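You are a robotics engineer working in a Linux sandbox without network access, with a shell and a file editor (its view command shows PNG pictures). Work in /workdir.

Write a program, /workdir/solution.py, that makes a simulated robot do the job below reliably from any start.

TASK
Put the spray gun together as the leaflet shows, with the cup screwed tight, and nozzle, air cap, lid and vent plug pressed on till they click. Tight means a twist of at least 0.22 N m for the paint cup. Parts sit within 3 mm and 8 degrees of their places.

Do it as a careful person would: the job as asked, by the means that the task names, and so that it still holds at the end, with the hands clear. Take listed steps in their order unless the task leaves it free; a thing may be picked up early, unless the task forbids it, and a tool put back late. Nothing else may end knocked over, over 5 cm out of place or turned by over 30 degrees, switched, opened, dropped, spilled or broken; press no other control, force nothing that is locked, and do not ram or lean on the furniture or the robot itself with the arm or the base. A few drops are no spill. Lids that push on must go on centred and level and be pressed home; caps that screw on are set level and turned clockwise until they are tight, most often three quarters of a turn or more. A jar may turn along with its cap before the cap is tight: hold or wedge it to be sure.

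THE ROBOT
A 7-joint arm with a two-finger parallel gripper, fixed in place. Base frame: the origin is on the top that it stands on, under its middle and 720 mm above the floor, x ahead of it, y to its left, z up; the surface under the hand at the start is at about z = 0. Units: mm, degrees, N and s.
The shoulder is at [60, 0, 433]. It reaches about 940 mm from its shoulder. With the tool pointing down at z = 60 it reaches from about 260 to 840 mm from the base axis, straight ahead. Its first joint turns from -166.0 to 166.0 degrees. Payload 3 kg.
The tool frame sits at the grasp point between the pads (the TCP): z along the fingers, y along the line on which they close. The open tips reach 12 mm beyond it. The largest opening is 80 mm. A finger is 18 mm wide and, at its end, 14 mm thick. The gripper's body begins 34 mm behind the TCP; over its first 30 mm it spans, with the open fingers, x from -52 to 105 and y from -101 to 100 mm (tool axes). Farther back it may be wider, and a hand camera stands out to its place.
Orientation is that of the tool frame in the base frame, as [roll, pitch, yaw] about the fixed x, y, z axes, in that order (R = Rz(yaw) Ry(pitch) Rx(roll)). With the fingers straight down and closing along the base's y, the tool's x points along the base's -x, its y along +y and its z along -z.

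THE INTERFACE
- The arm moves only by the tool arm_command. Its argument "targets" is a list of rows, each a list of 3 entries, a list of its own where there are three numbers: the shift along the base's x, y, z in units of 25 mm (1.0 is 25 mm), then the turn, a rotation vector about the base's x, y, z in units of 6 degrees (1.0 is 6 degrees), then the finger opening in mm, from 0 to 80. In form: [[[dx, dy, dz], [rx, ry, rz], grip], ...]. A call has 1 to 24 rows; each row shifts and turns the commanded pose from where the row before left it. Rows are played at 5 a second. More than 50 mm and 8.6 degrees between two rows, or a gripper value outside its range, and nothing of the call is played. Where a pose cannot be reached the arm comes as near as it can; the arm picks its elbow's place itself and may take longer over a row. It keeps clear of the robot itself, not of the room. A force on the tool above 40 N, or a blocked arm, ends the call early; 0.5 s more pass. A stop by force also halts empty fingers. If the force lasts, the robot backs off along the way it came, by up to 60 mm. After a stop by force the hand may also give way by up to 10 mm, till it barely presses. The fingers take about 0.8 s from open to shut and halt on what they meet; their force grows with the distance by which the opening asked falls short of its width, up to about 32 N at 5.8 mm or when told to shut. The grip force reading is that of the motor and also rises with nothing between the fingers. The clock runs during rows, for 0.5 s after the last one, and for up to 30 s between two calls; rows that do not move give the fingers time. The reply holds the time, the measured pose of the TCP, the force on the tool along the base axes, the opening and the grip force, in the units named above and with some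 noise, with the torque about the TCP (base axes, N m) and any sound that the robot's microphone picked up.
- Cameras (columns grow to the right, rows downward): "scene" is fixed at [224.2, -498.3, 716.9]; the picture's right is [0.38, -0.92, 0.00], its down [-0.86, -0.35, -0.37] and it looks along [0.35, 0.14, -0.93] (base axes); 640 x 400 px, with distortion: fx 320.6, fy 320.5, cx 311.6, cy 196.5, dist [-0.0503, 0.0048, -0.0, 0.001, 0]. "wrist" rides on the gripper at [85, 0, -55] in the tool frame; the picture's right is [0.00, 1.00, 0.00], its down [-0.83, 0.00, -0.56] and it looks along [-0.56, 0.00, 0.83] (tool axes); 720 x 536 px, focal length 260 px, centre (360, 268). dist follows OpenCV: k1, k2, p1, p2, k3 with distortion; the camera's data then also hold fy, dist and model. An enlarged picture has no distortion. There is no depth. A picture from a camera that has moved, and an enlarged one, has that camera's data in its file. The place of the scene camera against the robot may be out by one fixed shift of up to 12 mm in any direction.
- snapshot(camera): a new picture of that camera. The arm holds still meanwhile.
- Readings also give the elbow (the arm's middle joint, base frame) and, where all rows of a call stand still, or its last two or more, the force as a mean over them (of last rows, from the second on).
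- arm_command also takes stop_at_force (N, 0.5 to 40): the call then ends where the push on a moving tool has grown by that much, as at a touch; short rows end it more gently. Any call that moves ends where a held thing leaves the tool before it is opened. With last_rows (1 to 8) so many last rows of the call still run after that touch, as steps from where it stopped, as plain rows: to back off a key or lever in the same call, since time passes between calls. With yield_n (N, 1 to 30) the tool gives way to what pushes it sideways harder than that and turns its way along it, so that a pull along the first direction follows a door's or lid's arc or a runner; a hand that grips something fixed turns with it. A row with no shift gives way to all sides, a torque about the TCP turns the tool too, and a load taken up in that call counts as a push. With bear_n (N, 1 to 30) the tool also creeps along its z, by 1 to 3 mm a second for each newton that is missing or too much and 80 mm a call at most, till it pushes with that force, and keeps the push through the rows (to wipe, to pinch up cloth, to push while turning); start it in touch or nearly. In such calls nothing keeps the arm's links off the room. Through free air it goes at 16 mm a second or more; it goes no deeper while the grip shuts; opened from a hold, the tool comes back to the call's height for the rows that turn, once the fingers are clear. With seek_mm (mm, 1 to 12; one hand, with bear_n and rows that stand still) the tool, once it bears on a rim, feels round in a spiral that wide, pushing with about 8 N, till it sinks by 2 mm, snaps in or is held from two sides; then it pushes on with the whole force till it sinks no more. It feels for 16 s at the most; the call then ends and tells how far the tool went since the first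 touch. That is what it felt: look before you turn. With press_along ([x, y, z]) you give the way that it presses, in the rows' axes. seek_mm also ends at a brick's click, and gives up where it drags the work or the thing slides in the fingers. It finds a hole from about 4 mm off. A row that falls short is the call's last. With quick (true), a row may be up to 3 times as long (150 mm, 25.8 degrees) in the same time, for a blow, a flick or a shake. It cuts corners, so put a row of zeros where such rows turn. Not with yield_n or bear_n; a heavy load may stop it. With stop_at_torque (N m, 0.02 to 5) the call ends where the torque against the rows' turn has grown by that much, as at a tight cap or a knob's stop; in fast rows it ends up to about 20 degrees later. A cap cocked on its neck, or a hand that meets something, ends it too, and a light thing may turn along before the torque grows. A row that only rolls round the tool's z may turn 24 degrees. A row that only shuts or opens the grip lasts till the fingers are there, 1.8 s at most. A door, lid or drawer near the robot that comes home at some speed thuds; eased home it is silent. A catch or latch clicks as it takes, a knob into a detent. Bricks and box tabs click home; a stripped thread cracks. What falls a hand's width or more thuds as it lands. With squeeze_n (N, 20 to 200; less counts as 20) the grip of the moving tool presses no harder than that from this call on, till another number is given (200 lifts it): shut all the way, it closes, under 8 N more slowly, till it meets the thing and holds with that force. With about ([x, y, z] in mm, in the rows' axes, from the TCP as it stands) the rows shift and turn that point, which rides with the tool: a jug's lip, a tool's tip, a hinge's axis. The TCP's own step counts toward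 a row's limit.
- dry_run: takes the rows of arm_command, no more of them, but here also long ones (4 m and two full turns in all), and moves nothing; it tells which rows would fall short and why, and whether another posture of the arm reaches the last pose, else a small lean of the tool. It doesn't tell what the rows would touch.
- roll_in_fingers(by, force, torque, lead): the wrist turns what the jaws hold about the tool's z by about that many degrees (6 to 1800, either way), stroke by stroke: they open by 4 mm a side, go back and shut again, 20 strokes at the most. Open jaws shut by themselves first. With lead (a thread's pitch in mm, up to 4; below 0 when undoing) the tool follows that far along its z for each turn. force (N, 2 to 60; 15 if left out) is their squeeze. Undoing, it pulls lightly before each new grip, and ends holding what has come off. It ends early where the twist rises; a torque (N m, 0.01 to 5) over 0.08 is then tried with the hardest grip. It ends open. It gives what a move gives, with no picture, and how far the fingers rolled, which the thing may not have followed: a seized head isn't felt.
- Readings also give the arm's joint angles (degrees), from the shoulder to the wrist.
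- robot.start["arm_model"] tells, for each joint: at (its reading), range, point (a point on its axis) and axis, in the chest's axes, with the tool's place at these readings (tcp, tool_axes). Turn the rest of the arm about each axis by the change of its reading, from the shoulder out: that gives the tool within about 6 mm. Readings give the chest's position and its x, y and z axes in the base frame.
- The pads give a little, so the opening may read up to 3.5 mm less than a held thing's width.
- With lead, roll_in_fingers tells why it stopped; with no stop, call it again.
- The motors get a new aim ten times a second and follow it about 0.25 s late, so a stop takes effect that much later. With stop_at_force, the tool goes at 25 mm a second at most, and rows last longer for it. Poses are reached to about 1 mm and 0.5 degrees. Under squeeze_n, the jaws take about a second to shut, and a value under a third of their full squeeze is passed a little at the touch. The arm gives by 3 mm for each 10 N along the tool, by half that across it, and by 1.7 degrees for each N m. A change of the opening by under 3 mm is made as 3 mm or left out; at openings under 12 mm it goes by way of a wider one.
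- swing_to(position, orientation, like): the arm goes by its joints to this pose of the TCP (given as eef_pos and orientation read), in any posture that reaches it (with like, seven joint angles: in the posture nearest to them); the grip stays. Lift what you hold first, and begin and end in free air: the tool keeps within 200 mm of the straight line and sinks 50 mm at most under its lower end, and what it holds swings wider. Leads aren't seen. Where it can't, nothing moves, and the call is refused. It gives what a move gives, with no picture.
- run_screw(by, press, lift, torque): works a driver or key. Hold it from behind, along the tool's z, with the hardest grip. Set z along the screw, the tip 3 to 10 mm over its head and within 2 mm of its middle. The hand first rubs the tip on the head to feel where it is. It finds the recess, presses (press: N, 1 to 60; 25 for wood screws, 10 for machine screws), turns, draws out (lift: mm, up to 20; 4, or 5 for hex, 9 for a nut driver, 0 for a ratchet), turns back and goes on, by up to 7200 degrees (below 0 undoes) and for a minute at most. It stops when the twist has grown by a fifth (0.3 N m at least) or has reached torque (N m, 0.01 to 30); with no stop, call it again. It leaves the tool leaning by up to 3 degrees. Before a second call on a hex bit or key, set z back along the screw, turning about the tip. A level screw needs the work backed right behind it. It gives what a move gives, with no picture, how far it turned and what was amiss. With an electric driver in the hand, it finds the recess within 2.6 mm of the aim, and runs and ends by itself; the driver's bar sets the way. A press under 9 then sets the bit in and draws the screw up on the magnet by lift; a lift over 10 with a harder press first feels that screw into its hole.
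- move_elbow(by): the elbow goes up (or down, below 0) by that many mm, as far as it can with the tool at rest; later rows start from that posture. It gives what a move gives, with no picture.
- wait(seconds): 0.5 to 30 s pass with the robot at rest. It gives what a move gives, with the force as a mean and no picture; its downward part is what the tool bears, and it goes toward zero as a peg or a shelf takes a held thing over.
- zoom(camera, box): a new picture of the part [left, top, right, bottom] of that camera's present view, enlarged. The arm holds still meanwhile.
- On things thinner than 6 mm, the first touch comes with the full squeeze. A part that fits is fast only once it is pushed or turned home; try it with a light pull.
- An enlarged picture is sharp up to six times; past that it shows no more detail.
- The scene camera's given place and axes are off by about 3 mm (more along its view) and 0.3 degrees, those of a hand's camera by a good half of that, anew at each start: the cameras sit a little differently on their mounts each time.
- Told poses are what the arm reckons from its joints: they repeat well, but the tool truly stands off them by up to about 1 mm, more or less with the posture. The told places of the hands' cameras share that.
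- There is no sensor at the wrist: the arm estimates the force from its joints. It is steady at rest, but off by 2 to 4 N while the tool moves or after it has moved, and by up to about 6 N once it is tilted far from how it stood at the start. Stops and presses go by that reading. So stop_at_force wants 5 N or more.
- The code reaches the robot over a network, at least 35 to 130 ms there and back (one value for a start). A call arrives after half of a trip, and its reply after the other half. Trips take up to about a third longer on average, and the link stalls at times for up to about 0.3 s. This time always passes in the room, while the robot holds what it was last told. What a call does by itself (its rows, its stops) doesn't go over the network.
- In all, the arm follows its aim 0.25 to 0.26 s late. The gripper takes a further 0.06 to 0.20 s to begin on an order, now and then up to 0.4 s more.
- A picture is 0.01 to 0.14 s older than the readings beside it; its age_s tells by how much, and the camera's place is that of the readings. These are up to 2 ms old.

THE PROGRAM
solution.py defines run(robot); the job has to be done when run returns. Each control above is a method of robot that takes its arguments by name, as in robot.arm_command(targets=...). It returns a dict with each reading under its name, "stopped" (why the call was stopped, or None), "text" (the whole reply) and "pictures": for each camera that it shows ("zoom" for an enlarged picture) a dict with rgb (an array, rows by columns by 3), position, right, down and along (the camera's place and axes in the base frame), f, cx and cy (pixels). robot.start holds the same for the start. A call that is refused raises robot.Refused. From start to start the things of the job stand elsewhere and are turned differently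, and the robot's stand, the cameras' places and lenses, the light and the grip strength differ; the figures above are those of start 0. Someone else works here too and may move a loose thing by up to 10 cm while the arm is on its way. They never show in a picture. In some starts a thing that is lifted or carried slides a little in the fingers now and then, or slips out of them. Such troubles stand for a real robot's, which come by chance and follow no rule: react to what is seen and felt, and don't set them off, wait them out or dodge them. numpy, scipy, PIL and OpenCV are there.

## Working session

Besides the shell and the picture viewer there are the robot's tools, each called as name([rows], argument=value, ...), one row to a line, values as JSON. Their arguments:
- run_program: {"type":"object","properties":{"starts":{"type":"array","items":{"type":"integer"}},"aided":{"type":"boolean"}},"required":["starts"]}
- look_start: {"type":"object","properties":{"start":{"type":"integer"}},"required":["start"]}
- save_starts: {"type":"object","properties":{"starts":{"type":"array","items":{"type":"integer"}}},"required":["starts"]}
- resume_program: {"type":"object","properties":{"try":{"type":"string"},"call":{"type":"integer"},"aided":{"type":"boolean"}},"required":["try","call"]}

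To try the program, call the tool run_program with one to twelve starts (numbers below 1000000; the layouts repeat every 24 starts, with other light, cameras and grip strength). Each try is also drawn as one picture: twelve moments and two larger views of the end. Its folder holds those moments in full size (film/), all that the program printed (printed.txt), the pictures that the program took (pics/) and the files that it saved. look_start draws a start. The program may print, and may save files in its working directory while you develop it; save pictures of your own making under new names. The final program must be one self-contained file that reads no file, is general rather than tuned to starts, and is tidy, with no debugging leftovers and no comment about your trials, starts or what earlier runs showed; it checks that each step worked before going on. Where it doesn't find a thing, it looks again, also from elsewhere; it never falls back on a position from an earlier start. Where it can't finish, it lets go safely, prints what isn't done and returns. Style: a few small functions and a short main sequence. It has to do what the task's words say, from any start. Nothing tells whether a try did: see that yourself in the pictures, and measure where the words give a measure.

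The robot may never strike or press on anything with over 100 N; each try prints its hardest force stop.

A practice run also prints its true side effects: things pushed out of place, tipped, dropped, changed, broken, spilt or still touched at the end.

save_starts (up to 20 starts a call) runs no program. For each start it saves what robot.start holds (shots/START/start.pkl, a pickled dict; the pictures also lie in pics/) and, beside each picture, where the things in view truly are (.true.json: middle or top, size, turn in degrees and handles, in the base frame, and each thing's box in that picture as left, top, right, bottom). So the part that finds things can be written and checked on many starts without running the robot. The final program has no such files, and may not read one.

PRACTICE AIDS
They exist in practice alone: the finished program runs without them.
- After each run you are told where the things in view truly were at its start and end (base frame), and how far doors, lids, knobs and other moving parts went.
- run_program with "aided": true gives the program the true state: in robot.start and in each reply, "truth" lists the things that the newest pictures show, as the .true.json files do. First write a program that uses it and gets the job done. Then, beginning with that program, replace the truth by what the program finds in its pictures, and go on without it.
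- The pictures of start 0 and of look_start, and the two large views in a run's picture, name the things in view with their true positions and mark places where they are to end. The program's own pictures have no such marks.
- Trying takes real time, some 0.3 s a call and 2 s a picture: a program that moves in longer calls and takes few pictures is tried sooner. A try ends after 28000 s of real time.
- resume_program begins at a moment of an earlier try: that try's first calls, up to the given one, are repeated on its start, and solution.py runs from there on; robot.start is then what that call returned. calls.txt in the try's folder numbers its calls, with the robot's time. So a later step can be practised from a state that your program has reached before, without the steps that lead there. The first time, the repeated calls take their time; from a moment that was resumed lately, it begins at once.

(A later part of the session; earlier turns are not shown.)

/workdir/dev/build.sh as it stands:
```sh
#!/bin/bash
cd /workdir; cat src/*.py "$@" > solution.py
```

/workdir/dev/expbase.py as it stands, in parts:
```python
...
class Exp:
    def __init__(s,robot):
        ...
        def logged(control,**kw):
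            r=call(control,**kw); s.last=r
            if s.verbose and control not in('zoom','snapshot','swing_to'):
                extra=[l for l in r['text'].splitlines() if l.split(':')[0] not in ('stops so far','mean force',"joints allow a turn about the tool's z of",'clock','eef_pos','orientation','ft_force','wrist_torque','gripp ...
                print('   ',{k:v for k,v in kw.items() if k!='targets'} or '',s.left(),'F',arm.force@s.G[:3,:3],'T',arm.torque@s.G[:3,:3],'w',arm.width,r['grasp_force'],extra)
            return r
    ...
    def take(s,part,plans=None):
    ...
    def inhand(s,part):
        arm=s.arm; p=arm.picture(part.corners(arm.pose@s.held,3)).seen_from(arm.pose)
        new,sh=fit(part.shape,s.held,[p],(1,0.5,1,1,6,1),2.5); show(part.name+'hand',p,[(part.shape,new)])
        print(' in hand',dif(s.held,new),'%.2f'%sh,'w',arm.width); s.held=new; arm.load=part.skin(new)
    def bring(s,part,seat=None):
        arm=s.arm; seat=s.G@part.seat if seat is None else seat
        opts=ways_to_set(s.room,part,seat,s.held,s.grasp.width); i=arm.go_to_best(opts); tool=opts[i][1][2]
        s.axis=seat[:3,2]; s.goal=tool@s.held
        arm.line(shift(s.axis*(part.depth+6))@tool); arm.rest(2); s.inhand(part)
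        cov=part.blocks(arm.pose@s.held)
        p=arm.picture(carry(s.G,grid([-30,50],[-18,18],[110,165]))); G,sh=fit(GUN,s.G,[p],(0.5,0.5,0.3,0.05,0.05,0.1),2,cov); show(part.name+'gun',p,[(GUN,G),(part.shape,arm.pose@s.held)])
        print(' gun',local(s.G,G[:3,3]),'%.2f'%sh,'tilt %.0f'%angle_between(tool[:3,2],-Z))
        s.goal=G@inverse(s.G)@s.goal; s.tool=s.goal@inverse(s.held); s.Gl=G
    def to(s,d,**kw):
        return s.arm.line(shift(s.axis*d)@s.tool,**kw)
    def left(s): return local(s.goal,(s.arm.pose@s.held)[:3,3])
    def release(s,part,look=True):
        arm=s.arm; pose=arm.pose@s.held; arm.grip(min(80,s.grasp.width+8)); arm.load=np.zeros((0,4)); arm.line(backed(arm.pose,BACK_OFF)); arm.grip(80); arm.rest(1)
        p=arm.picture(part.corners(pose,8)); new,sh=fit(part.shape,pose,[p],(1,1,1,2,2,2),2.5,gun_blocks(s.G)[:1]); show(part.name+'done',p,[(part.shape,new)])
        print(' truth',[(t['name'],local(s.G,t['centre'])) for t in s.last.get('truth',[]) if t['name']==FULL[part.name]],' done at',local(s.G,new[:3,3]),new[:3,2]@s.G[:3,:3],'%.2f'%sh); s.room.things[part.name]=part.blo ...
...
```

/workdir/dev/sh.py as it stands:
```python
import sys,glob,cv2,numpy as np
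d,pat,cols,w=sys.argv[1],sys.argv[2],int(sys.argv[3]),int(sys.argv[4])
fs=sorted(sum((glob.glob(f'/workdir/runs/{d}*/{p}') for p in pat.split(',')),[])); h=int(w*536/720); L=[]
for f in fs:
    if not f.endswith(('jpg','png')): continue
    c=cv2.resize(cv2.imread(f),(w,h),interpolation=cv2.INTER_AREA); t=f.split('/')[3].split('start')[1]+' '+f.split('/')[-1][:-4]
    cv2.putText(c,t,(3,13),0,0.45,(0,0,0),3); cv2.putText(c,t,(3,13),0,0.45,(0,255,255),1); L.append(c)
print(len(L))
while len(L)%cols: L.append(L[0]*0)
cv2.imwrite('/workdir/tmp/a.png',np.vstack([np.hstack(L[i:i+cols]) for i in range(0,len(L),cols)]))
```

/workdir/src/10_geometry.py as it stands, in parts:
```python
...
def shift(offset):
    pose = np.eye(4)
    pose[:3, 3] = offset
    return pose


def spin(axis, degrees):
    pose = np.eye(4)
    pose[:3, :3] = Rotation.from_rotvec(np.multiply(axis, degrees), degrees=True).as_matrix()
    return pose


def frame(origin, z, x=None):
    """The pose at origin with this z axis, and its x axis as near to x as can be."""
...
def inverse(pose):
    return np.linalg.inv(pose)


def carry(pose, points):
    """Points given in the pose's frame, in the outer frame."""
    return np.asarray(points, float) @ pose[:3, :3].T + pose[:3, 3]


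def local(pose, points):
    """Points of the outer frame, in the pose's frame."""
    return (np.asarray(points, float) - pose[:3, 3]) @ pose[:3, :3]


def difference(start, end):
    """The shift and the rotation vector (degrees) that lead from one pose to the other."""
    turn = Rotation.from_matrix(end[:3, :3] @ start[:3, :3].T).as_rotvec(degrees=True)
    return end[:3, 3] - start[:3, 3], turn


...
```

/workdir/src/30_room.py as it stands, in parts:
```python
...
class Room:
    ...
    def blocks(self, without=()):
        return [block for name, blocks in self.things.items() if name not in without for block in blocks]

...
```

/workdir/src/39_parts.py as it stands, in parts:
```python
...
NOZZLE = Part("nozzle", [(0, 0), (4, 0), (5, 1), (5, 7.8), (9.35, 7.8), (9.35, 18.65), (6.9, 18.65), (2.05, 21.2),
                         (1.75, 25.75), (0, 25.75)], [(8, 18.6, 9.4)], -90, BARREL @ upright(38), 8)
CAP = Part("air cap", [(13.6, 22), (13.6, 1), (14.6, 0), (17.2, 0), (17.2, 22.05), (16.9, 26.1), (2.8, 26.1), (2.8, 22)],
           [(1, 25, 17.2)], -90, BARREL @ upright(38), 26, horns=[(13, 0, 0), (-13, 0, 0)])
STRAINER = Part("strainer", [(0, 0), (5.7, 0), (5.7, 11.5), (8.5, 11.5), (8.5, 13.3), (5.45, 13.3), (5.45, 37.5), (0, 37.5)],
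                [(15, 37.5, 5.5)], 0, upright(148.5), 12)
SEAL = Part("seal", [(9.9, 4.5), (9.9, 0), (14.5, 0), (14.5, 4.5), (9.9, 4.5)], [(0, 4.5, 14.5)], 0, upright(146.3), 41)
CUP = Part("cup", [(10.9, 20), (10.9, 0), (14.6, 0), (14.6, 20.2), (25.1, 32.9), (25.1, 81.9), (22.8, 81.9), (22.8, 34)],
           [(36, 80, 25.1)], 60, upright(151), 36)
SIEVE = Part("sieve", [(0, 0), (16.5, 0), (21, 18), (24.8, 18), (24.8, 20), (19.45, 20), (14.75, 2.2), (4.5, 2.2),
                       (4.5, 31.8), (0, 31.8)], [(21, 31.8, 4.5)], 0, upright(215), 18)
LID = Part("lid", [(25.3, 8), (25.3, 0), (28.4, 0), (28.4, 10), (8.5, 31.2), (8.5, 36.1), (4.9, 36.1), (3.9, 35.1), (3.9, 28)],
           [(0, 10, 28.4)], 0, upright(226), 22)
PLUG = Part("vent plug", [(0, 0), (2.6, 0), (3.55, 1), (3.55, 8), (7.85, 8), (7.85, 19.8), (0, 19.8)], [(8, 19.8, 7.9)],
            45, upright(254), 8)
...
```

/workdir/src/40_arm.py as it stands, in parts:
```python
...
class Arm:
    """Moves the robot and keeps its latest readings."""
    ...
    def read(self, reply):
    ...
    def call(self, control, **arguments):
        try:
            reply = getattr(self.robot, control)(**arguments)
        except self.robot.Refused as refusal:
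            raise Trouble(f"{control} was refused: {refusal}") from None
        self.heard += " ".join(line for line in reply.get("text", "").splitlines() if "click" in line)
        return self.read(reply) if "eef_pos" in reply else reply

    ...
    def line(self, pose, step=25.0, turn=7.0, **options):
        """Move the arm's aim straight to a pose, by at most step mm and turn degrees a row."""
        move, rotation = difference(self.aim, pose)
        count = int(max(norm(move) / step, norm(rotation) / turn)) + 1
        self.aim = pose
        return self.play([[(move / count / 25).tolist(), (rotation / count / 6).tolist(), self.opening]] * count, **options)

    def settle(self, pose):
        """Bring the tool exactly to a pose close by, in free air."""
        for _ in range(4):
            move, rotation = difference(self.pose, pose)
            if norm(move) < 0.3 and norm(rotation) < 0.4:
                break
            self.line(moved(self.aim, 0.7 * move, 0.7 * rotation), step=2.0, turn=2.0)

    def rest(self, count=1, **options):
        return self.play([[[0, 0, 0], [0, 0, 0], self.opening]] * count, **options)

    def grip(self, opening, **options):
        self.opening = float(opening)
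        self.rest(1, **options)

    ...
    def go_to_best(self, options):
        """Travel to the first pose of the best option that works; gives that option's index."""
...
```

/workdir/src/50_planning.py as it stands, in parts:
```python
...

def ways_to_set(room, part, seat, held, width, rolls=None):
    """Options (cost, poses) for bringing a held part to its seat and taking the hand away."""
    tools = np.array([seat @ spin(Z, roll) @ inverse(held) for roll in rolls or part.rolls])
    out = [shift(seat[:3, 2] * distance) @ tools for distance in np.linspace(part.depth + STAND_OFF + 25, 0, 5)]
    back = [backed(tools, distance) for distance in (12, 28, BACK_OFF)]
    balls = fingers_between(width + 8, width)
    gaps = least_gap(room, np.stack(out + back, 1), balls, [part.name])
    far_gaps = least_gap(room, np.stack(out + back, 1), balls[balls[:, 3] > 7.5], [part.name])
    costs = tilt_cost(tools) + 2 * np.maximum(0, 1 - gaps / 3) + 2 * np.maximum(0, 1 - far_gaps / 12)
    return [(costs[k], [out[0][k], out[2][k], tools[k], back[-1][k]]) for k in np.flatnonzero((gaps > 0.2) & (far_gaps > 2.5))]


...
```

```bash
cd /workdir; cut -c1-200 runs/015_start2/printed.txt | head -62
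```

```text
layout 2
gun [ 1.   -1.95 -1.23 -0.01  0.01  0.  ] 0.7002811334064974 0.8586566855567275
nozzle plan 2.9 lean -90 [ 0.  -6.  18.6]
 seen [-0.68 -0.7  -0.02  0.47 -0.47 -0.  ] 0.79
 at [-0.02 -0.1  -0.26  0.02 -0.02 -0.1 ] None
 width 17.9 18.8
 in hand [-0.07 -0.38  0.02 -0.    0.32 -0.42] 0.77 w 17.9
 in hand [ 0.1   0.07  0.26 -0.   -0.04 -0.03] 0.79 w 17.9
 gun [-0.67  0.12  0.73] 0.81 tilt 0
    {'stop_at_force': 8} [-0.29  0.44  7.95] F [-0.64  3.04 -0.8 ] T [-0.28 -0.06  0.04] w 17.9 23.4 ["stopped in row 6: the force on the tool changed by as much as was asked; the commanded pose now l
     [-0.23  0.41  7.93] F [3.82 2.26 3.  ] T [-0.21  0.02 -0.05] w 17.9 23.3 []
     [-0.24  0.37  7.94] F [6.58 1.34 4.2 ] T [-0.21  0.03 -0.05] w 17.9 23.0 []
     [-0.23 -0.19  7.82] F [8.56 2.62 3.5 ] T [-0.3  -0.06  0.03] w 17.9 23.0 []
     [-0.26 -0.76  7.63] F [10.75  1.13  2.6 ] T [-0.21 -0.07  0.17] w 17.9 22.4 []
     [-0.27 -1.19  7.07] F [11.95  0.92  2.8 ] T [-0.32 -0.06  0.09] w 17.9 22.8 []
     [-0.32 -1.22  7.15] F [-2.83  4.1  -0.3 ] T [-0.25  0.02  0.11] w 17.9 22.7 []
 in hand [-0.81 -0.16 -1.42 -0.01 -6.84  0.09] 0.77 w 17.9
 truth [('fluid nozzle', array([ 56.34,  -0.82, 125.22]))]  done at [ 43.79  -0.03 125.82] [ 1.   -0.01 -0.1 ] 0.67
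    {'stop_at_force': 8} [-0.3  -0.79  7.27] F [ 1.34  0.49 -0.5 ] T [ 0.04 -0.17 -0.05] w 14.4 0.1 ["stopped in row 10: the force on the tool changed by as much as was asked; the commanded pose now l
     [-0.14 -0.84  7.12] F [ 1.98  0.85 -1.8 ] T [-0.06 -0.08  0.07] w 14.4 0.8 []
     [-0.07 -0.15  6.97] F [ 4.74 -0.5  -0.5 ] T [ 0.01  0.02 -0.03] w 14.4 0.7 []
     [-0.    0.16  6.77] F [ 8.49 -0.57 -0.1 ] T [ 0.02 -0.01 -0.03] w 14.4 0.1 []
     [-0.03  0.15  6.6 ] F [10.54 -0.78  1.8 ] T [ 0.05 -0.04  0.02] w 14.4 0.0 []
     [0.01 0.26 6.27] F [12.66 -0.92  1.3 ] T [-0.01 -0.13  0.11] w 14.4 0.3 []
     [ 0.12 -0.79  6.07] F [16.19  0.35  2.3 ] T [-0.02 -0.12  0.09] w 14.4 0.2 []
     [ 0.15 -0.4   5.4 ] F [17.96  0.99  2.2 ] T [ 0.02 -0.06  0.04] w 14.4 0.0 []
     [-0.14  0.21  5.08] F [18.6   0.49  1.1 ] T [-0.11 -0.21 -0.04] w 14.4 0.7 []
     [0.09 0.35 3.08] F [14.71  1.98 -0.1 ] T [-0.14 -0.31  0.04] w 14.4 0.3 ['heard: snap']
     [0.09 0.36 2.51] F [17.18  0.92  2.8 ] T [-0.25 -0.22  0.08] w 14.4 0.1 []
     [-0.01  0.6   2.37] F [18.6   1.77  3.7 ] T [-0.31 -0.16  0.07] w 14.4 0.9 []
     [0.1  0.9  1.73] F [23.48  2.55  7.  ] T [-0.31 -0.16  0.09] w 14.4 0.6 []
     [0.1  0.96 1.74] F [25.81  1.91  7.6 ] T [-0.32 -0.16  0.08] w 14.4 0.2 []
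     [0.15 0.91 1.6 ] F [32.6   1.91 11.89] T [-0.33 -0.18  0.11] w 14.4 0.1 []
     [-0.16  1.1   1.8 ] F [-0.99  2.12 -2.6 ] T [-0.23 -0.29  0.12] w 14.4 0.0 []
 in hand [ 0.27 -0.05  0.47 -0.   -0.64  0.15] 0.77 w 14.4
 truth [('fluid nozzle', array([ 51.39,  -0.11, 126.22]))]  done at [ 37.88   0.11 125.14] [ 1. -0. -0.] 0.62
air cap plan 0.9 lean -90 [ 0.  -6.  15.4]
 seen [-0.04 -0.72 -0.01  0.07 -0.09  0.01] 0.69
 at [-0.88 -0.42  0.53  0.28 -0.13  0.29] None
 width 33.9 34.4
 in hand [ 0.2  -0.37  0.1   0.52  0.08 -0.13] 0.64 w 33.9
 in hand [ 0.05  0.26 -0.05  0.21 -0.15  0.22] 0.65 w 33.9
 gun [-0.6  -0.19  0.73] 0.83 tilt 11
    {'stop_at_force': 8} [ 0.39 -0.08  5.22] F [-0.35  0.64 -1.  ] T [-0.04 -0.03  0.23] w 33.9 23.1 []
    {'stop_at_force': 8} [-0.09 -0.28  2.47] F [ 0.07 -0.21 -1.7 ] T [ 0.07 -0.1   0.14] w 33.9 23.0 ["stopped in row 7: the force on the tool changed by as much as was asked; the commanded pose now l
     [ 0.11 -0.28  2.4 ] F [ 2.12 -0.57 -1.5 ] T [ 0.06 -0.11  0.13] w 33.9 23.4 []
     [-0.01 -0.31  2.41] F [ 5.73  0.21 -0.7 ] T [ 0.06 -0.09  0.11] w 33.9 22.5 []
     [-0.16 -0.23  2.28] F [ 8.2 -0.  -1.7] T [ 0.07 -0.21  0.09] w 33.9 23.2 []
     [0.21 0.3  1.28] F [ 9.97  1.06 -0.6 ] T [ 0.02 -0.19  0.08] w 33.9 22.9 ['heard: snap']
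     [0.17 0.3  1.21] F [16.19  1.34  2.5 ] T [ 0.02 -0.15  0.01] w 33.9 22.7 []
     [0.17 0.27 1.22] F [-0.57  1.27 -4.4 ] T [-0.01 -0.06 -0.01] w 33.9 22.5 []
 in hand [-0.06 -0.09 -0.31  0.17 -0.55 -0.05] 0.63 w 33.9
 truth [('air cap', array([ 55.64,  -0.11, 126.22]))]  done at [ 38.53   0.18 126.37] [ 1.    0.   -0.01] 0.68
    {'stop_at_force': 8} [-0.11  0.15  1.37] F [ 1.34 -0.78  1.9 ] T [0.04 0.06 0.03] w 13.4 0.0 ["stopped in row 12: the force on the tool changed by as much as was asked; the commanded pose now lies
     [-0.05  0.07  1.3 ] F [ 3.47 -1.06  2.2 ] T [0.01 0.08 0.04] w 13.8 0.3 []
     [ 0.02 -0.    1.38] F [ 6.01 -1.91  3.2 ] T [0.01 0.07 0.07] w 13.8 0.7 []
     [ 0.02 -0.1   1.31] F [ 9.48 -0.28  3.8 ] T [0.02 0.05 0.05] w 13.8 0.5 []
     [-0.13 -0.1   1.24] F [14.71 -1.7   5.6 ] T [ 0.01  0.03 -0.02] w 13.8 0.4 []
     [-0.05 -0.2   1.24] F [17.54 -2.69  6.2 ] T [0.01 0.06 0.14] w 13.8 0.3 []
     [-0.04 -0.28  1.17] F [21.14 -1.06  7.3 ] T [-0.02  0.06  0.13] w 13.8 0.5 []
     [-0.12  0.03  1.22] F [24.26 -1.91  7.6 ] T [0.1  0.13 0.2 ] w 13.8 1.1 []
     [-0.05 -0.07  1.22] F [27.08 -2.9   8.7 ] T [0.11 0.13 0.2 ] w 13.8 0.2 []
```

```bash
cd /workdir; export OMP_NUM_THREADS=1 OPENBLAS_NUM_THREADS=1; python3 - <<'E'
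s=open('src/40_arm.py').read()
s=s.replace('''" ".join(line for line in reply.get("text", "").splitlines() if "click" in line)''','''"".join(line for line in reply.get("text", "").splitlines() if line.startswith("heard"))''')
open('src/40_arm.py','w').write(s)
s=open('src/50_planning.py').read()
s=s.replace("def ways_to_set(room, part, seat, held, width, rolls=None):","def ways_to_set(room, part, seat, held, width, rolls=None, least=0.2):").replace("(gaps > 0.2) & (far_gaps > 2.5)","(gaps > least) & (far_gaps > 2.3 + least)")
open('src/50_planning.py','w').write(s)
s=open('dev/expbase.py').read()
s=s.replace("s.held,s.grasp.width); i=","s.held,s.grasp.width,least=-2); i=").replace("(0.5,0.5,0.3,0.05,0.05,0.1)","(0.25,0.25,0.8,0.05,0.05,0.1)")
s=s.replace("or '',s.left(),","or '',s.left(),'r',difference(s.tool,arm.pose)[1]@s.G[:3,:3],").replace("r['grasp_force'],extra)","[e.split('; the comm')[0] for e in extra])")
open('dev/expbase.py','w').write(s)
E
cat > dev/exp.py <<'E'
def run(robot):
    s=Exp(robot); arm=s.arm
    def bear(n,rows=3,**kw):
        arm.rest(rows,bear_n=n,press_along=(-s.axis).tolist(),**kw); arm.aim=arm.pose
    def relax():
        s.verbose=False; arm.rest(1)
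    for part in (NOZZLE,CAP):
        s.verbose=False
        s.take(part); s.bring(part); s.to(part.depth+2,step=3); arm.settle(shift(s.axis*(part.depth+2))@s.tool); s.verbose=True
        if part is CAP: s.to(10,step=2,stop_at_force=8)
        bear(14,seek_mm=2); arm.rest(2); s.verbose=False
        s.inhand(part); s.release(part)
        if part is CAP: break
        face=18.65 if part is NOZZLE else 35
        T=frame(carry(s.goal,(0,0,face+8.8))+3.2*Z,-Z,s.axis); s.tool=T; s.held=inverse(T)@s.goal
        arm.line(shift(s.axis*20+40*Z)@T); arm.grip(14); arm.line(shift(s.axis*20)@T); s.to(10,step=3); s.verbose=True
        bear(28,rows=12); arm.rest(2); arm.line(shift(s.axis*15)@arm.aim,step=5); s.verbose=False;  s.held=inverse(arm.pose)@s.goal; s.grasp=s.grasp._replace(width=8); s.release(part)
    part=STRAINER
    s.take(part); s.bring(part); s.to(part.depth+1.5,step=3); s.verbose=True; bear(8,seek_mm=3); s.verbose=False; s.release(part)
    part=SEAL
    s.take(part); s.bring(part); s.to(16,step=3,stop_at_force=6); s.verbose=True; bear(8,seek_mm=3); arm.rest(2); s.verbose=False; s.inhand(part); s.release(part)
    part=CUP
    s.take(part); s.bring(part); s.to(14,step=3,stop_at_force=6); s.verbose=True; bear(6,seek_mm=3); arm.rest(2); s.verbose=False; s.inhand(part); s.release(part)
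    pose=s.places[CUP]; del s.room.things['cup']
    T=frame(carry(s.G,(0,0,local(s.G,pose[:3,3])[2]+72)),-Z,s.G[:3,0])
    opts=[(0,[shift(40*Z)@T@spin(Z,a)]+[T@spin(Z,a+b) for b in range(0,181,30)]) for a in range(0,360,30)]
    s.room.things['cup']=CUP.blocks(pose); i=arm.go_to_best(opts); T=opts[i][1][1]; arm.line(T,step=8); s.tool=T; s.held=inverse(T)@pose; s.goal=s.G@CUP.seat; s.verbose=True
    arm.grip(0); bear(5)
    for k in range(5):
        arm.call('roll_in_fingers',by=180,force=30,torque=0.3,lead=1.5); arm.aim=arm.pose
        print([t for t in s.last.get('truth',[]) if t['name']=='paint cup'])
    s.verbose=False; arm.opening=60; s.inhand(CUP); s.release(CUP)
    for part in (SIEVE,LID,PLUG):
        s.take(part); s.bring(part); s.verbose=True;  s.to(part.depth+1 if part is PLUG else 12,step=3,stop_at_force=6); bear(8 if part is SIEVE else 14,seek_mm=3); arm.rest(2); s.verbose=False; s.inhand(part); s.release(part)
E
dev/build.sh dev/truthtab.py dev/leaftab.py dev/expbase.py dev/exp.py
```

```text
(no output)
```

run_program(starts=[2], aided=true)

```text
start 2: the program ran to its end; ended at 454 s after 289 calls; force stops 0; side effects: none; picture: runs/016_start2/film.png
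truly, at the start (base frame, mm): paint strainer middle [623.0, 392.0, 19.0], turned 113.0 degrees; cup seal middle [681.0, 337.0, 29.0], turned -135.0 degrees; cup sieve middle [414.0, 68.0, 16.0], turned -171.0 degrees; fluid nozzle middle [364.0, -29.0, 28.0], turned -45.0 degrees; air cap middle [310.0, -83.0, 35.0], turned 45.0 degrees; paint cup middle [595.0, 267.0, 24.0], turned -24.0 degrees; cup lid middle [437.0, -163.0, 18.0], turned -120.0 degrees; vent plug middle [418.0, 178.0, 8.0], turned 150.0 degrees
truly, at the end (base frame, mm): cup seal middle [529.0, 108.0, 149.0], turned -148.0 degrees; air cap middle [488.0, 66.0, 123.0], turned 64.0 degrees; paint cup middle [529.0, 107.0, 193.0], turned 173.0 degrees; cup lid middle [529.0, 107.0, 244.0], turned -90.0 degrees; vent plug middle [529.0, 109.0, 269.0], turned -112.0 degrees; spray gun leaflet middle [809.0, -78.0, 133.0], turned -135.0 degrees
[-0.43 -1.45  1.57] r [-0.14  0.24  0.18] F [-0.64  0.78 -0.5 ] T [-0.13 -0.1   0.08] w 8.0 []
 in hand [ 0.09  0.09  0.15  0.25  0.31 -0.  ] 0.68 w 8.0
 truth [('cup sieve', array([  0.43,  -0.06, 232.97]))]  done at [  0.95   0.97 216.51] [ 0. -0.  1.] 0.80
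lid plan 1.5 lean 0 [ 0.   0.  13.5]
 seen [ 0.65 -0.66 -0.02  0.04  0.15  0.01] 0.80
 at [ 0.05  0.66  0.77 -0.09  0.03 -0.  ] None
 width 56.3 56.8
 in hand [-0.11 -1.02 -0.13 -0.06 -0.11 -0.  ] 0.68 w 56.3
 in hand [0.14 0.24 0.37 0.07 0.01 0.  ] 0.68 w 56.3
 gun [ 0.2  -0.01  0.65] 0.26 tilt 0
    {'stop_at_force': 6} [-0.11 -0.64 11.92] r [-0.38  0.15 -0.12] F [-1.98  1.56 -1.  ] T [-0.18 -0.19  0.03] w 56.3 []
    {'bear_n': 14, 'press_along': [-0.00035421918637639925, -0.00023100268346649985, -0.9999999105832601], 'seek_mm': 3} [1.65 0.26 0.61] r [-0.09 -0.3  -0.52] F [-0.42  0.85 -1.2 ] T [ 0.16 -0.08  0.13] w 56.3 ['the tool went since the first touch: [0.4, 1.0, 0.1]', 'stopped in row 3: it sank and bears again, or is held from two sides']
     [1.65 0.26 0.61] r [-0.09 -0.3  -0.52] F [-0.28  0.99 -1.2 ] T [ 0.16 -0.04  0.11] w 56.3 []
 in hand [-0.43  0.11 -0.7   0.18 -0.07  0.  ] 0.70 w 56.3
 truth [('cup lid', array([ -0.27,  -0.76, 245.97]))]  done at [ -0.86   0.2  227.89] [0. 0. 1.] 0.82
vent plug plan 7.1 lean 90 [ 0.   6.  19.8]
 seen [-0.86 -1.3   0.02  0.06  0.1  -2.47] 0.24
MOVED 0.8447014730705772 [ 13.89   3.33  -0.19  -0.26  -0.07 -90.39]
vent plug plan 12.7 lean -105 [ 0.   -8.69 17.47]
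 seen [ 0.49 -0.16  0.   -0.3   0.18  0.3 ] 0.83
 at [-0.29  1.32 -0.59  0.    0.22  0.14] None
 width 15.0 15.8
 in hand [-0.11  0.53 -0.09 -0.01 -2.38  0.  ] 0.94 w 15.0
 in hand [-0.15  0.11 -0.31  0.01 -0.24 -0.03] 0.86 w 15.0
 gun [0. 0. 0.] 0.00 tilt 108
    {'stop_at_force': 6} [-0.02  0.11  9.39] r [ 0.03 -0.16  0.37] F [-1.62  0.64  6.4 ] T [-0.29  0.69 -0.19] w 15.0 []
    {'bear_n': 14, 'press_along': [-0.00035421918637639925, -0.00023100268346649985, -0.9999999105832601], 'seek_mm': 3} [0.04 0.19 4.91] r [ 0.67 -0.72  0.11] F [-0.21  0.07  5.5 ] T [-0.22  0.43  0.12] w 15.0 ['the tool went since the first touch: [-0.3, 0.3, -3.6]', 'heard: snap', 'stopped in row 3: it sank and bears again, or is held from two sides']
     [0.04 0.19 4.91] r [ 0.67 -0.72  0.11] F [-0.21  0.07  5.7 ] T [-0.21  0.44  0.1 ] w 15.0 []
 in hand [ 0.18  0.19  0.24 -0.   -0.37  0.01] 0.64 w 15.0
 truth [('vent plug', array([ -0.97,  -1.47, 269.97]))]  done at [ -0.04  -0.25 259.33] [-0.04 -0.02  1.  ] 0.48
```

```bash
cd /workdir; cut -c1-280 runs/016_start2/printed.txt | grep -v "^ at\|^ width\|^ seen" | head -62
```

```text
layout 2
gun [ 0.86 -1.99 -0.97 -0.01  0.02 -0.01] 0.6852619099312244 0.8586566855567275
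nozzle plan 2.9 lean -90 [ 0.  -6.  18.6]
 in hand [-0.08 -0.39 -0.06 -0.01  1.   -0.51] 0.78 w 17.9
 in hand [-0.01 -0.04  0.02 -0.    0.15 -0.07] 0.78 w 17.9
 gun [-0.03  0.2   0.9 ] 0.81 tilt 1
    {'bear_n': 14, 'press_along': [0.707236465358132, 0.706976952108192, -0.000413830335424197], 'seek_mm': 2} [-0.24 -1.23  4.08] r [-1.09 -1.95 -0.7 ] F [-0.71  0.14 -2.3 ] T [ 0.   -0.04  0.12] w 17.9 ['the tool went since the first touch: [2.1, 2.6, 0.4]', 'stopped in row 3: 
     [-0.24 -1.13  4.08] r [-1.09 -1.95 -0.7 ] F [-0.64  0.5  -2.3 ] T [-0.01 -0.06  0.09] w 17.9 []
 in hand [-0.26  0.02 -0.68 -0.01 -8.24  0.09] 0.76 w 17.9
 truth [('fluid nozzle', array([ 54.83,  -0.74, 124.95]))]  done at [ 42.33   0.16 124.99] [ 1.   -0.02 -0.08] 0.66
    {'bear_n': 28, 'press_along': [0.707236465358132, 0.706976952108192, -0.000413830335424197]} [0.34 0.51 1.48] r [-0.3  -0.7  -0.19] F [28.08  1.77  8.79] T [-0.06  0.01  0.07] w 14.4 ['heard: snap']
     [0.34 0.51 1.48] r [-0.3  -0.7  -0.19] F [28.15  1.84  8.89] T [-0.05  0.01  0.08] w 14.4 []
     [0.01 0.34 7.66] r [-0.2  -0.    0.21] F [-0.78  2.05 -0.4 ] T [-0.15 -0.16  0.05] w 14.4 []
 truth [('fluid nozzle', array([ 52.01,  -0.74, 125.95]))]  done at [ 38.73   0.23 125.19] [ 1.   -0.02 -0.02] 0.61
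air cap plan 0.9 lean -90 [ 0.  -6.  15.4]
 in hand [-0.12 -0.84 -0.36  0.34 -0.01  0.04] 0.64 w 33.9
 in hand [ 0.13 -0.35  0.06 -0.   -0.04  0.2 ] 0.64 w 33.9
 gun [-0.02  0.06  0.7 ] 0.83 tilt 10
    {'stop_at_force': 8} [ 0.09 -0.13 10.36] r [-0.06 -0.04 -0.2 ] F [0.42 1.27 0.4 ] T [-0.08 -0.04  0.  ] w 33.9 []
    {'bear_n': 14, 'press_along': [0.707236465358132, 0.706976952108192, -0.000413830335424197], 'seek_mm': 2} [ 0.4  -0.36  1.86] r [ 0.04 -0.54  0.  ] F [2.62 1.06 0.5 ] T [-0.13  0.06 -0.02] w 33.6 ['the tool went since the first touch: [0.3, -0.4, -0.1]', 'stopped in row 3: i
     [ 0.54 -0.23  1.85] r [ 0.04 -0.44  0.  ] F [2.62 0.78 0.3 ] T [-0.16  0.08  0.01] w 33.6 []
 in hand [-0.12  0.25 -0.29  0.3  -0.67 -0.12] 0.61 w 33.6
 truth [('air cap', array([ 58.37,  -0.04, 123.95]))]  done at [ 40.63   0.51 124.83] [1.   0.01 0.02] 0.46
strainer plan 0.2 lean 0 [ 0.   0.  29.5]
 in hand [-0.3  -0.77 -0.19  0.16  1.63 -0.  ] 0.77 w 10.9
 in hand [ 0.01 -0.34  0.05 -0.04 -2.65 -0.  ] 0.78 w 10.9
 gun [-0.11  0.08 -0.23] 0.70 tilt 1
    {'bear_n': 8, 'press_along': [-0.00035421918637639925, -0.00023100268346649985, -0.9999999105832601], 'seek_mm': 3} [ 0.13 -0.05  1.69] r [0.03 0.15 0.01] F [-0.71  1.84  1.2 ] T [-0.18 -0.06  0.03] w 10.9 ['the tool went since the first touch: [-0.5, -0.4, -10.4]', 'stopped 
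 truth [('paint strainer', array([ -0.3 ,  -0.76, 168.97]))]  done at [  0.02   0.06 150.05] [0.   0.01 1.  ] 0.74
seal plan 4.7 lean 0 [ 0.  0. 13.]
 in hand [ 0.23 -0.56  0.42 -0.03 -2.04  0.  ] 0.63 w 27.8
 in hand [ 0.   -0.09  0.18  0.03 -0.05  0.  ] 0.63 w 27.8
 gun [-0.1  -0.03 -0.19] 0.63 tilt 2
    {'bear_n': 8, 'press_along': [-0.00035421918637639925, -0.00023100268346649985, -0.9999999105832601], 'seek_mm': 3} [0.85 0.55 8.52] r [ 0.16  0.18 -0.32] F [0.   1.41 1.3 ] T [0.02 0.02 0.09] w 27.8 ['the tool went since the first touch: [0.4, 0.5, -7.2]', 'stopped in row 3:
     [0.83 0.55 8.51] r [ 0.09  0.11 -0.32] F [0.21 0.92 1.2 ] T [0.   0.07 0.11] w 27.8 []
 in hand [ 0.01  0.06 -0.28  0.24  3.15  0.01] 0.56 w 27.8
 truth [('cup seal', array([ -0.31,  -0.76, 156.97]))]  done at [ -1.01   0.43 154.86] [ 0.04 -0.03  1.  ] 0.63
cup plan 1.8 lean 60 [ 0.   2.6 59.5]
 in hand [-0.13 -0.98 -0.29 -0.17  0.18  0.3 ] 0.61 w 49.3
 in hand [-0.25 -0.03 -0.35  0.02 -0.82 -0.03] 0.62 w 49.3
 gun [-0.24 -0.26  0.58] 0.52 tilt 60
    {'bear_n': 6, 'press_along': [-0.00035421918637639925, -0.00023100268346649985, -0.9999999105832601], 'seek_mm': 3} [-0.5   1.29  4.52] r [ 0.33  0.74 -0.41] F [-6.08  4.95  3.1 ] T [-0.08  0.01  0.05] w 49.3 ['the tool went since the first touch: [0.6, 0.0, -2.4]']
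     [-0.44  1.29  4.52] r [ 0.37  0.7  -0.32] F [-6.01  5.02  5.3 ] T [-0.06 -0.01  0.07] w 49.3 []
 in hand [ 0.19  0.2   0.28 -0.08 -0.3   0.13] 0.64 w 49.3
 truth [('paint cup', array([  0.42,  -0.05, 196.97]))]  done at [ -1.07   0.48 155.67] [ 0.01 -0.01  1.  ] 0.63
     [-0.85  0.47  5.37] r [-0.01 -0.22  0.01] F [-0.99 -0.57 -0.8 ] T [-0.01 -0.09  0.08] w 49.6 []
    {'bear_n': 5, 'press_along': [-0.00035421918637639925, -0.00023100268346649985, -0.9999999105832601]} [-0.92  0.4   5.37] r [-0.01 -0.22  0.01] F [ 0.85 -1.56  4.3 ] T [-0.04 -0.11  0.08] w 49.6 []
    {'by': 180, 'force': 30, 'torque': 0.3, 'lead': 1.5} [ 1.94 -1.19  4.57] r [  -0.15   -0.12 -179.99] F [-0.35  0.64  1.2 ] T [-0.02 -0.12  0.14] w 74.6 ['fingers rolled: 180.0', 'strokes: 2']
[{'name': 'paint cup', 'centre': [529.0, 107.0, 196.0], 'size': [49.0, 50.0, 82.0], 'yaw': 177.0, 'tilt': 0, 'foot_top_z': [155.0, 237.0]}]
    {'by': 180, 'force': 30, 'torque': 0.3, 'lead': 1.5} [ 1.97 -0.86  4.07] r [   0.06   -0.06 -179.69] F [-1.63  0.21  0.3 ] T [-0.01 -0.23 -0.01] w 74.6 ['fingers rolled: 180.0', 'strokes: 3']
[{'name': 'paint cup', 'centre': [529.0, 107.0, 195.0], 'size': [49.0, 50.0, 82.0], 'yaw': -3.0, 'tilt': 0, 'foot_top_z': [154.0, 236.0]}]
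    {'by': 180, 'force': 30, 'torque': 0.3, 'lead': 1.5} [ 1.45 -0.89  3.88] r [   0.12   -0.28 -179.99] F [-2.19  0.35 -0.5 ] T [-0.04 -0.13  0.08] w 74.6 ['fingers rolled: 180.0', 'strokes: 3']
[{'name': 'paint cup', 'centre': [529.0, 107.0, 194.0], 'size': [49.0, 50.0, 82.0], 'yaw': 177.0, 'tilt': 0, 'foot_top_z': [153.0, 235.0]}]
    {'by': 180, 'force': 30, 'torque': 0.3, 'lead': 1.5} [ 1.85 -1.25  2.68] r [ -0.28   0.01 179.71] F [ 1.84 -0.57 -1.1 ] T [0.08 0.23 0.03] w 74.6 ['fingers rolled: 180.0', 'strokes: 3']
[{'name': 'paint cup', 'centre': [529.0, 107.0, 193.0], 'size': [49.0, 50.0, 82.0], 'yaw': -3.0, 'tilt': 0, 'foot_top_z': [152.0, 234.0]}]
    {'by': 180, 'force': 30, 'torque': 0.3, 'lead': 1.5} [ 2.04 -1.96  1.88] r [ -0.07   0.98 179.51] F [ 0.21 -0.21 -2.2 ] T [ 0.04 -0.11 -0.  ] w 74.6 ['fingers rolled: 180.0', 'strokes: 3']
[{'name': 'paint cup', 'centre': [529.0, 107.0, 193.0], 'size': [49.0, 50.0, 82.0], 'yaw': 176.0, 'tilt': 0, 'foot_top_z': [152.0, 234.0]}]
 in hand [-0.73 -0.52 -0.49  0.67 -0.26 -0.01] 0.62 w 74.6
 truth [('paint cup', array([  0.41,  -0.05, 193.97]))]  done at [  1.51  -0.66 153.47] [-0.01  0.    1.  ] 0.60
sieve plan 3.4 lean 0 [ 0.   0.  32.8]
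 in hand [-0.46 -0.36 -0.39 -0.14 -1.13 -0.  ] 0.73 w 8.0
 in hand [ 0.34 -0.35  0.48  0.05  0.58 -0.  ] 0.77 w 8.0
```

```bash
cd /workdir; python3 dev/sh.py 016 'v*done.jpg,v*plughand.jpg' 4 470
```

```text
13
```

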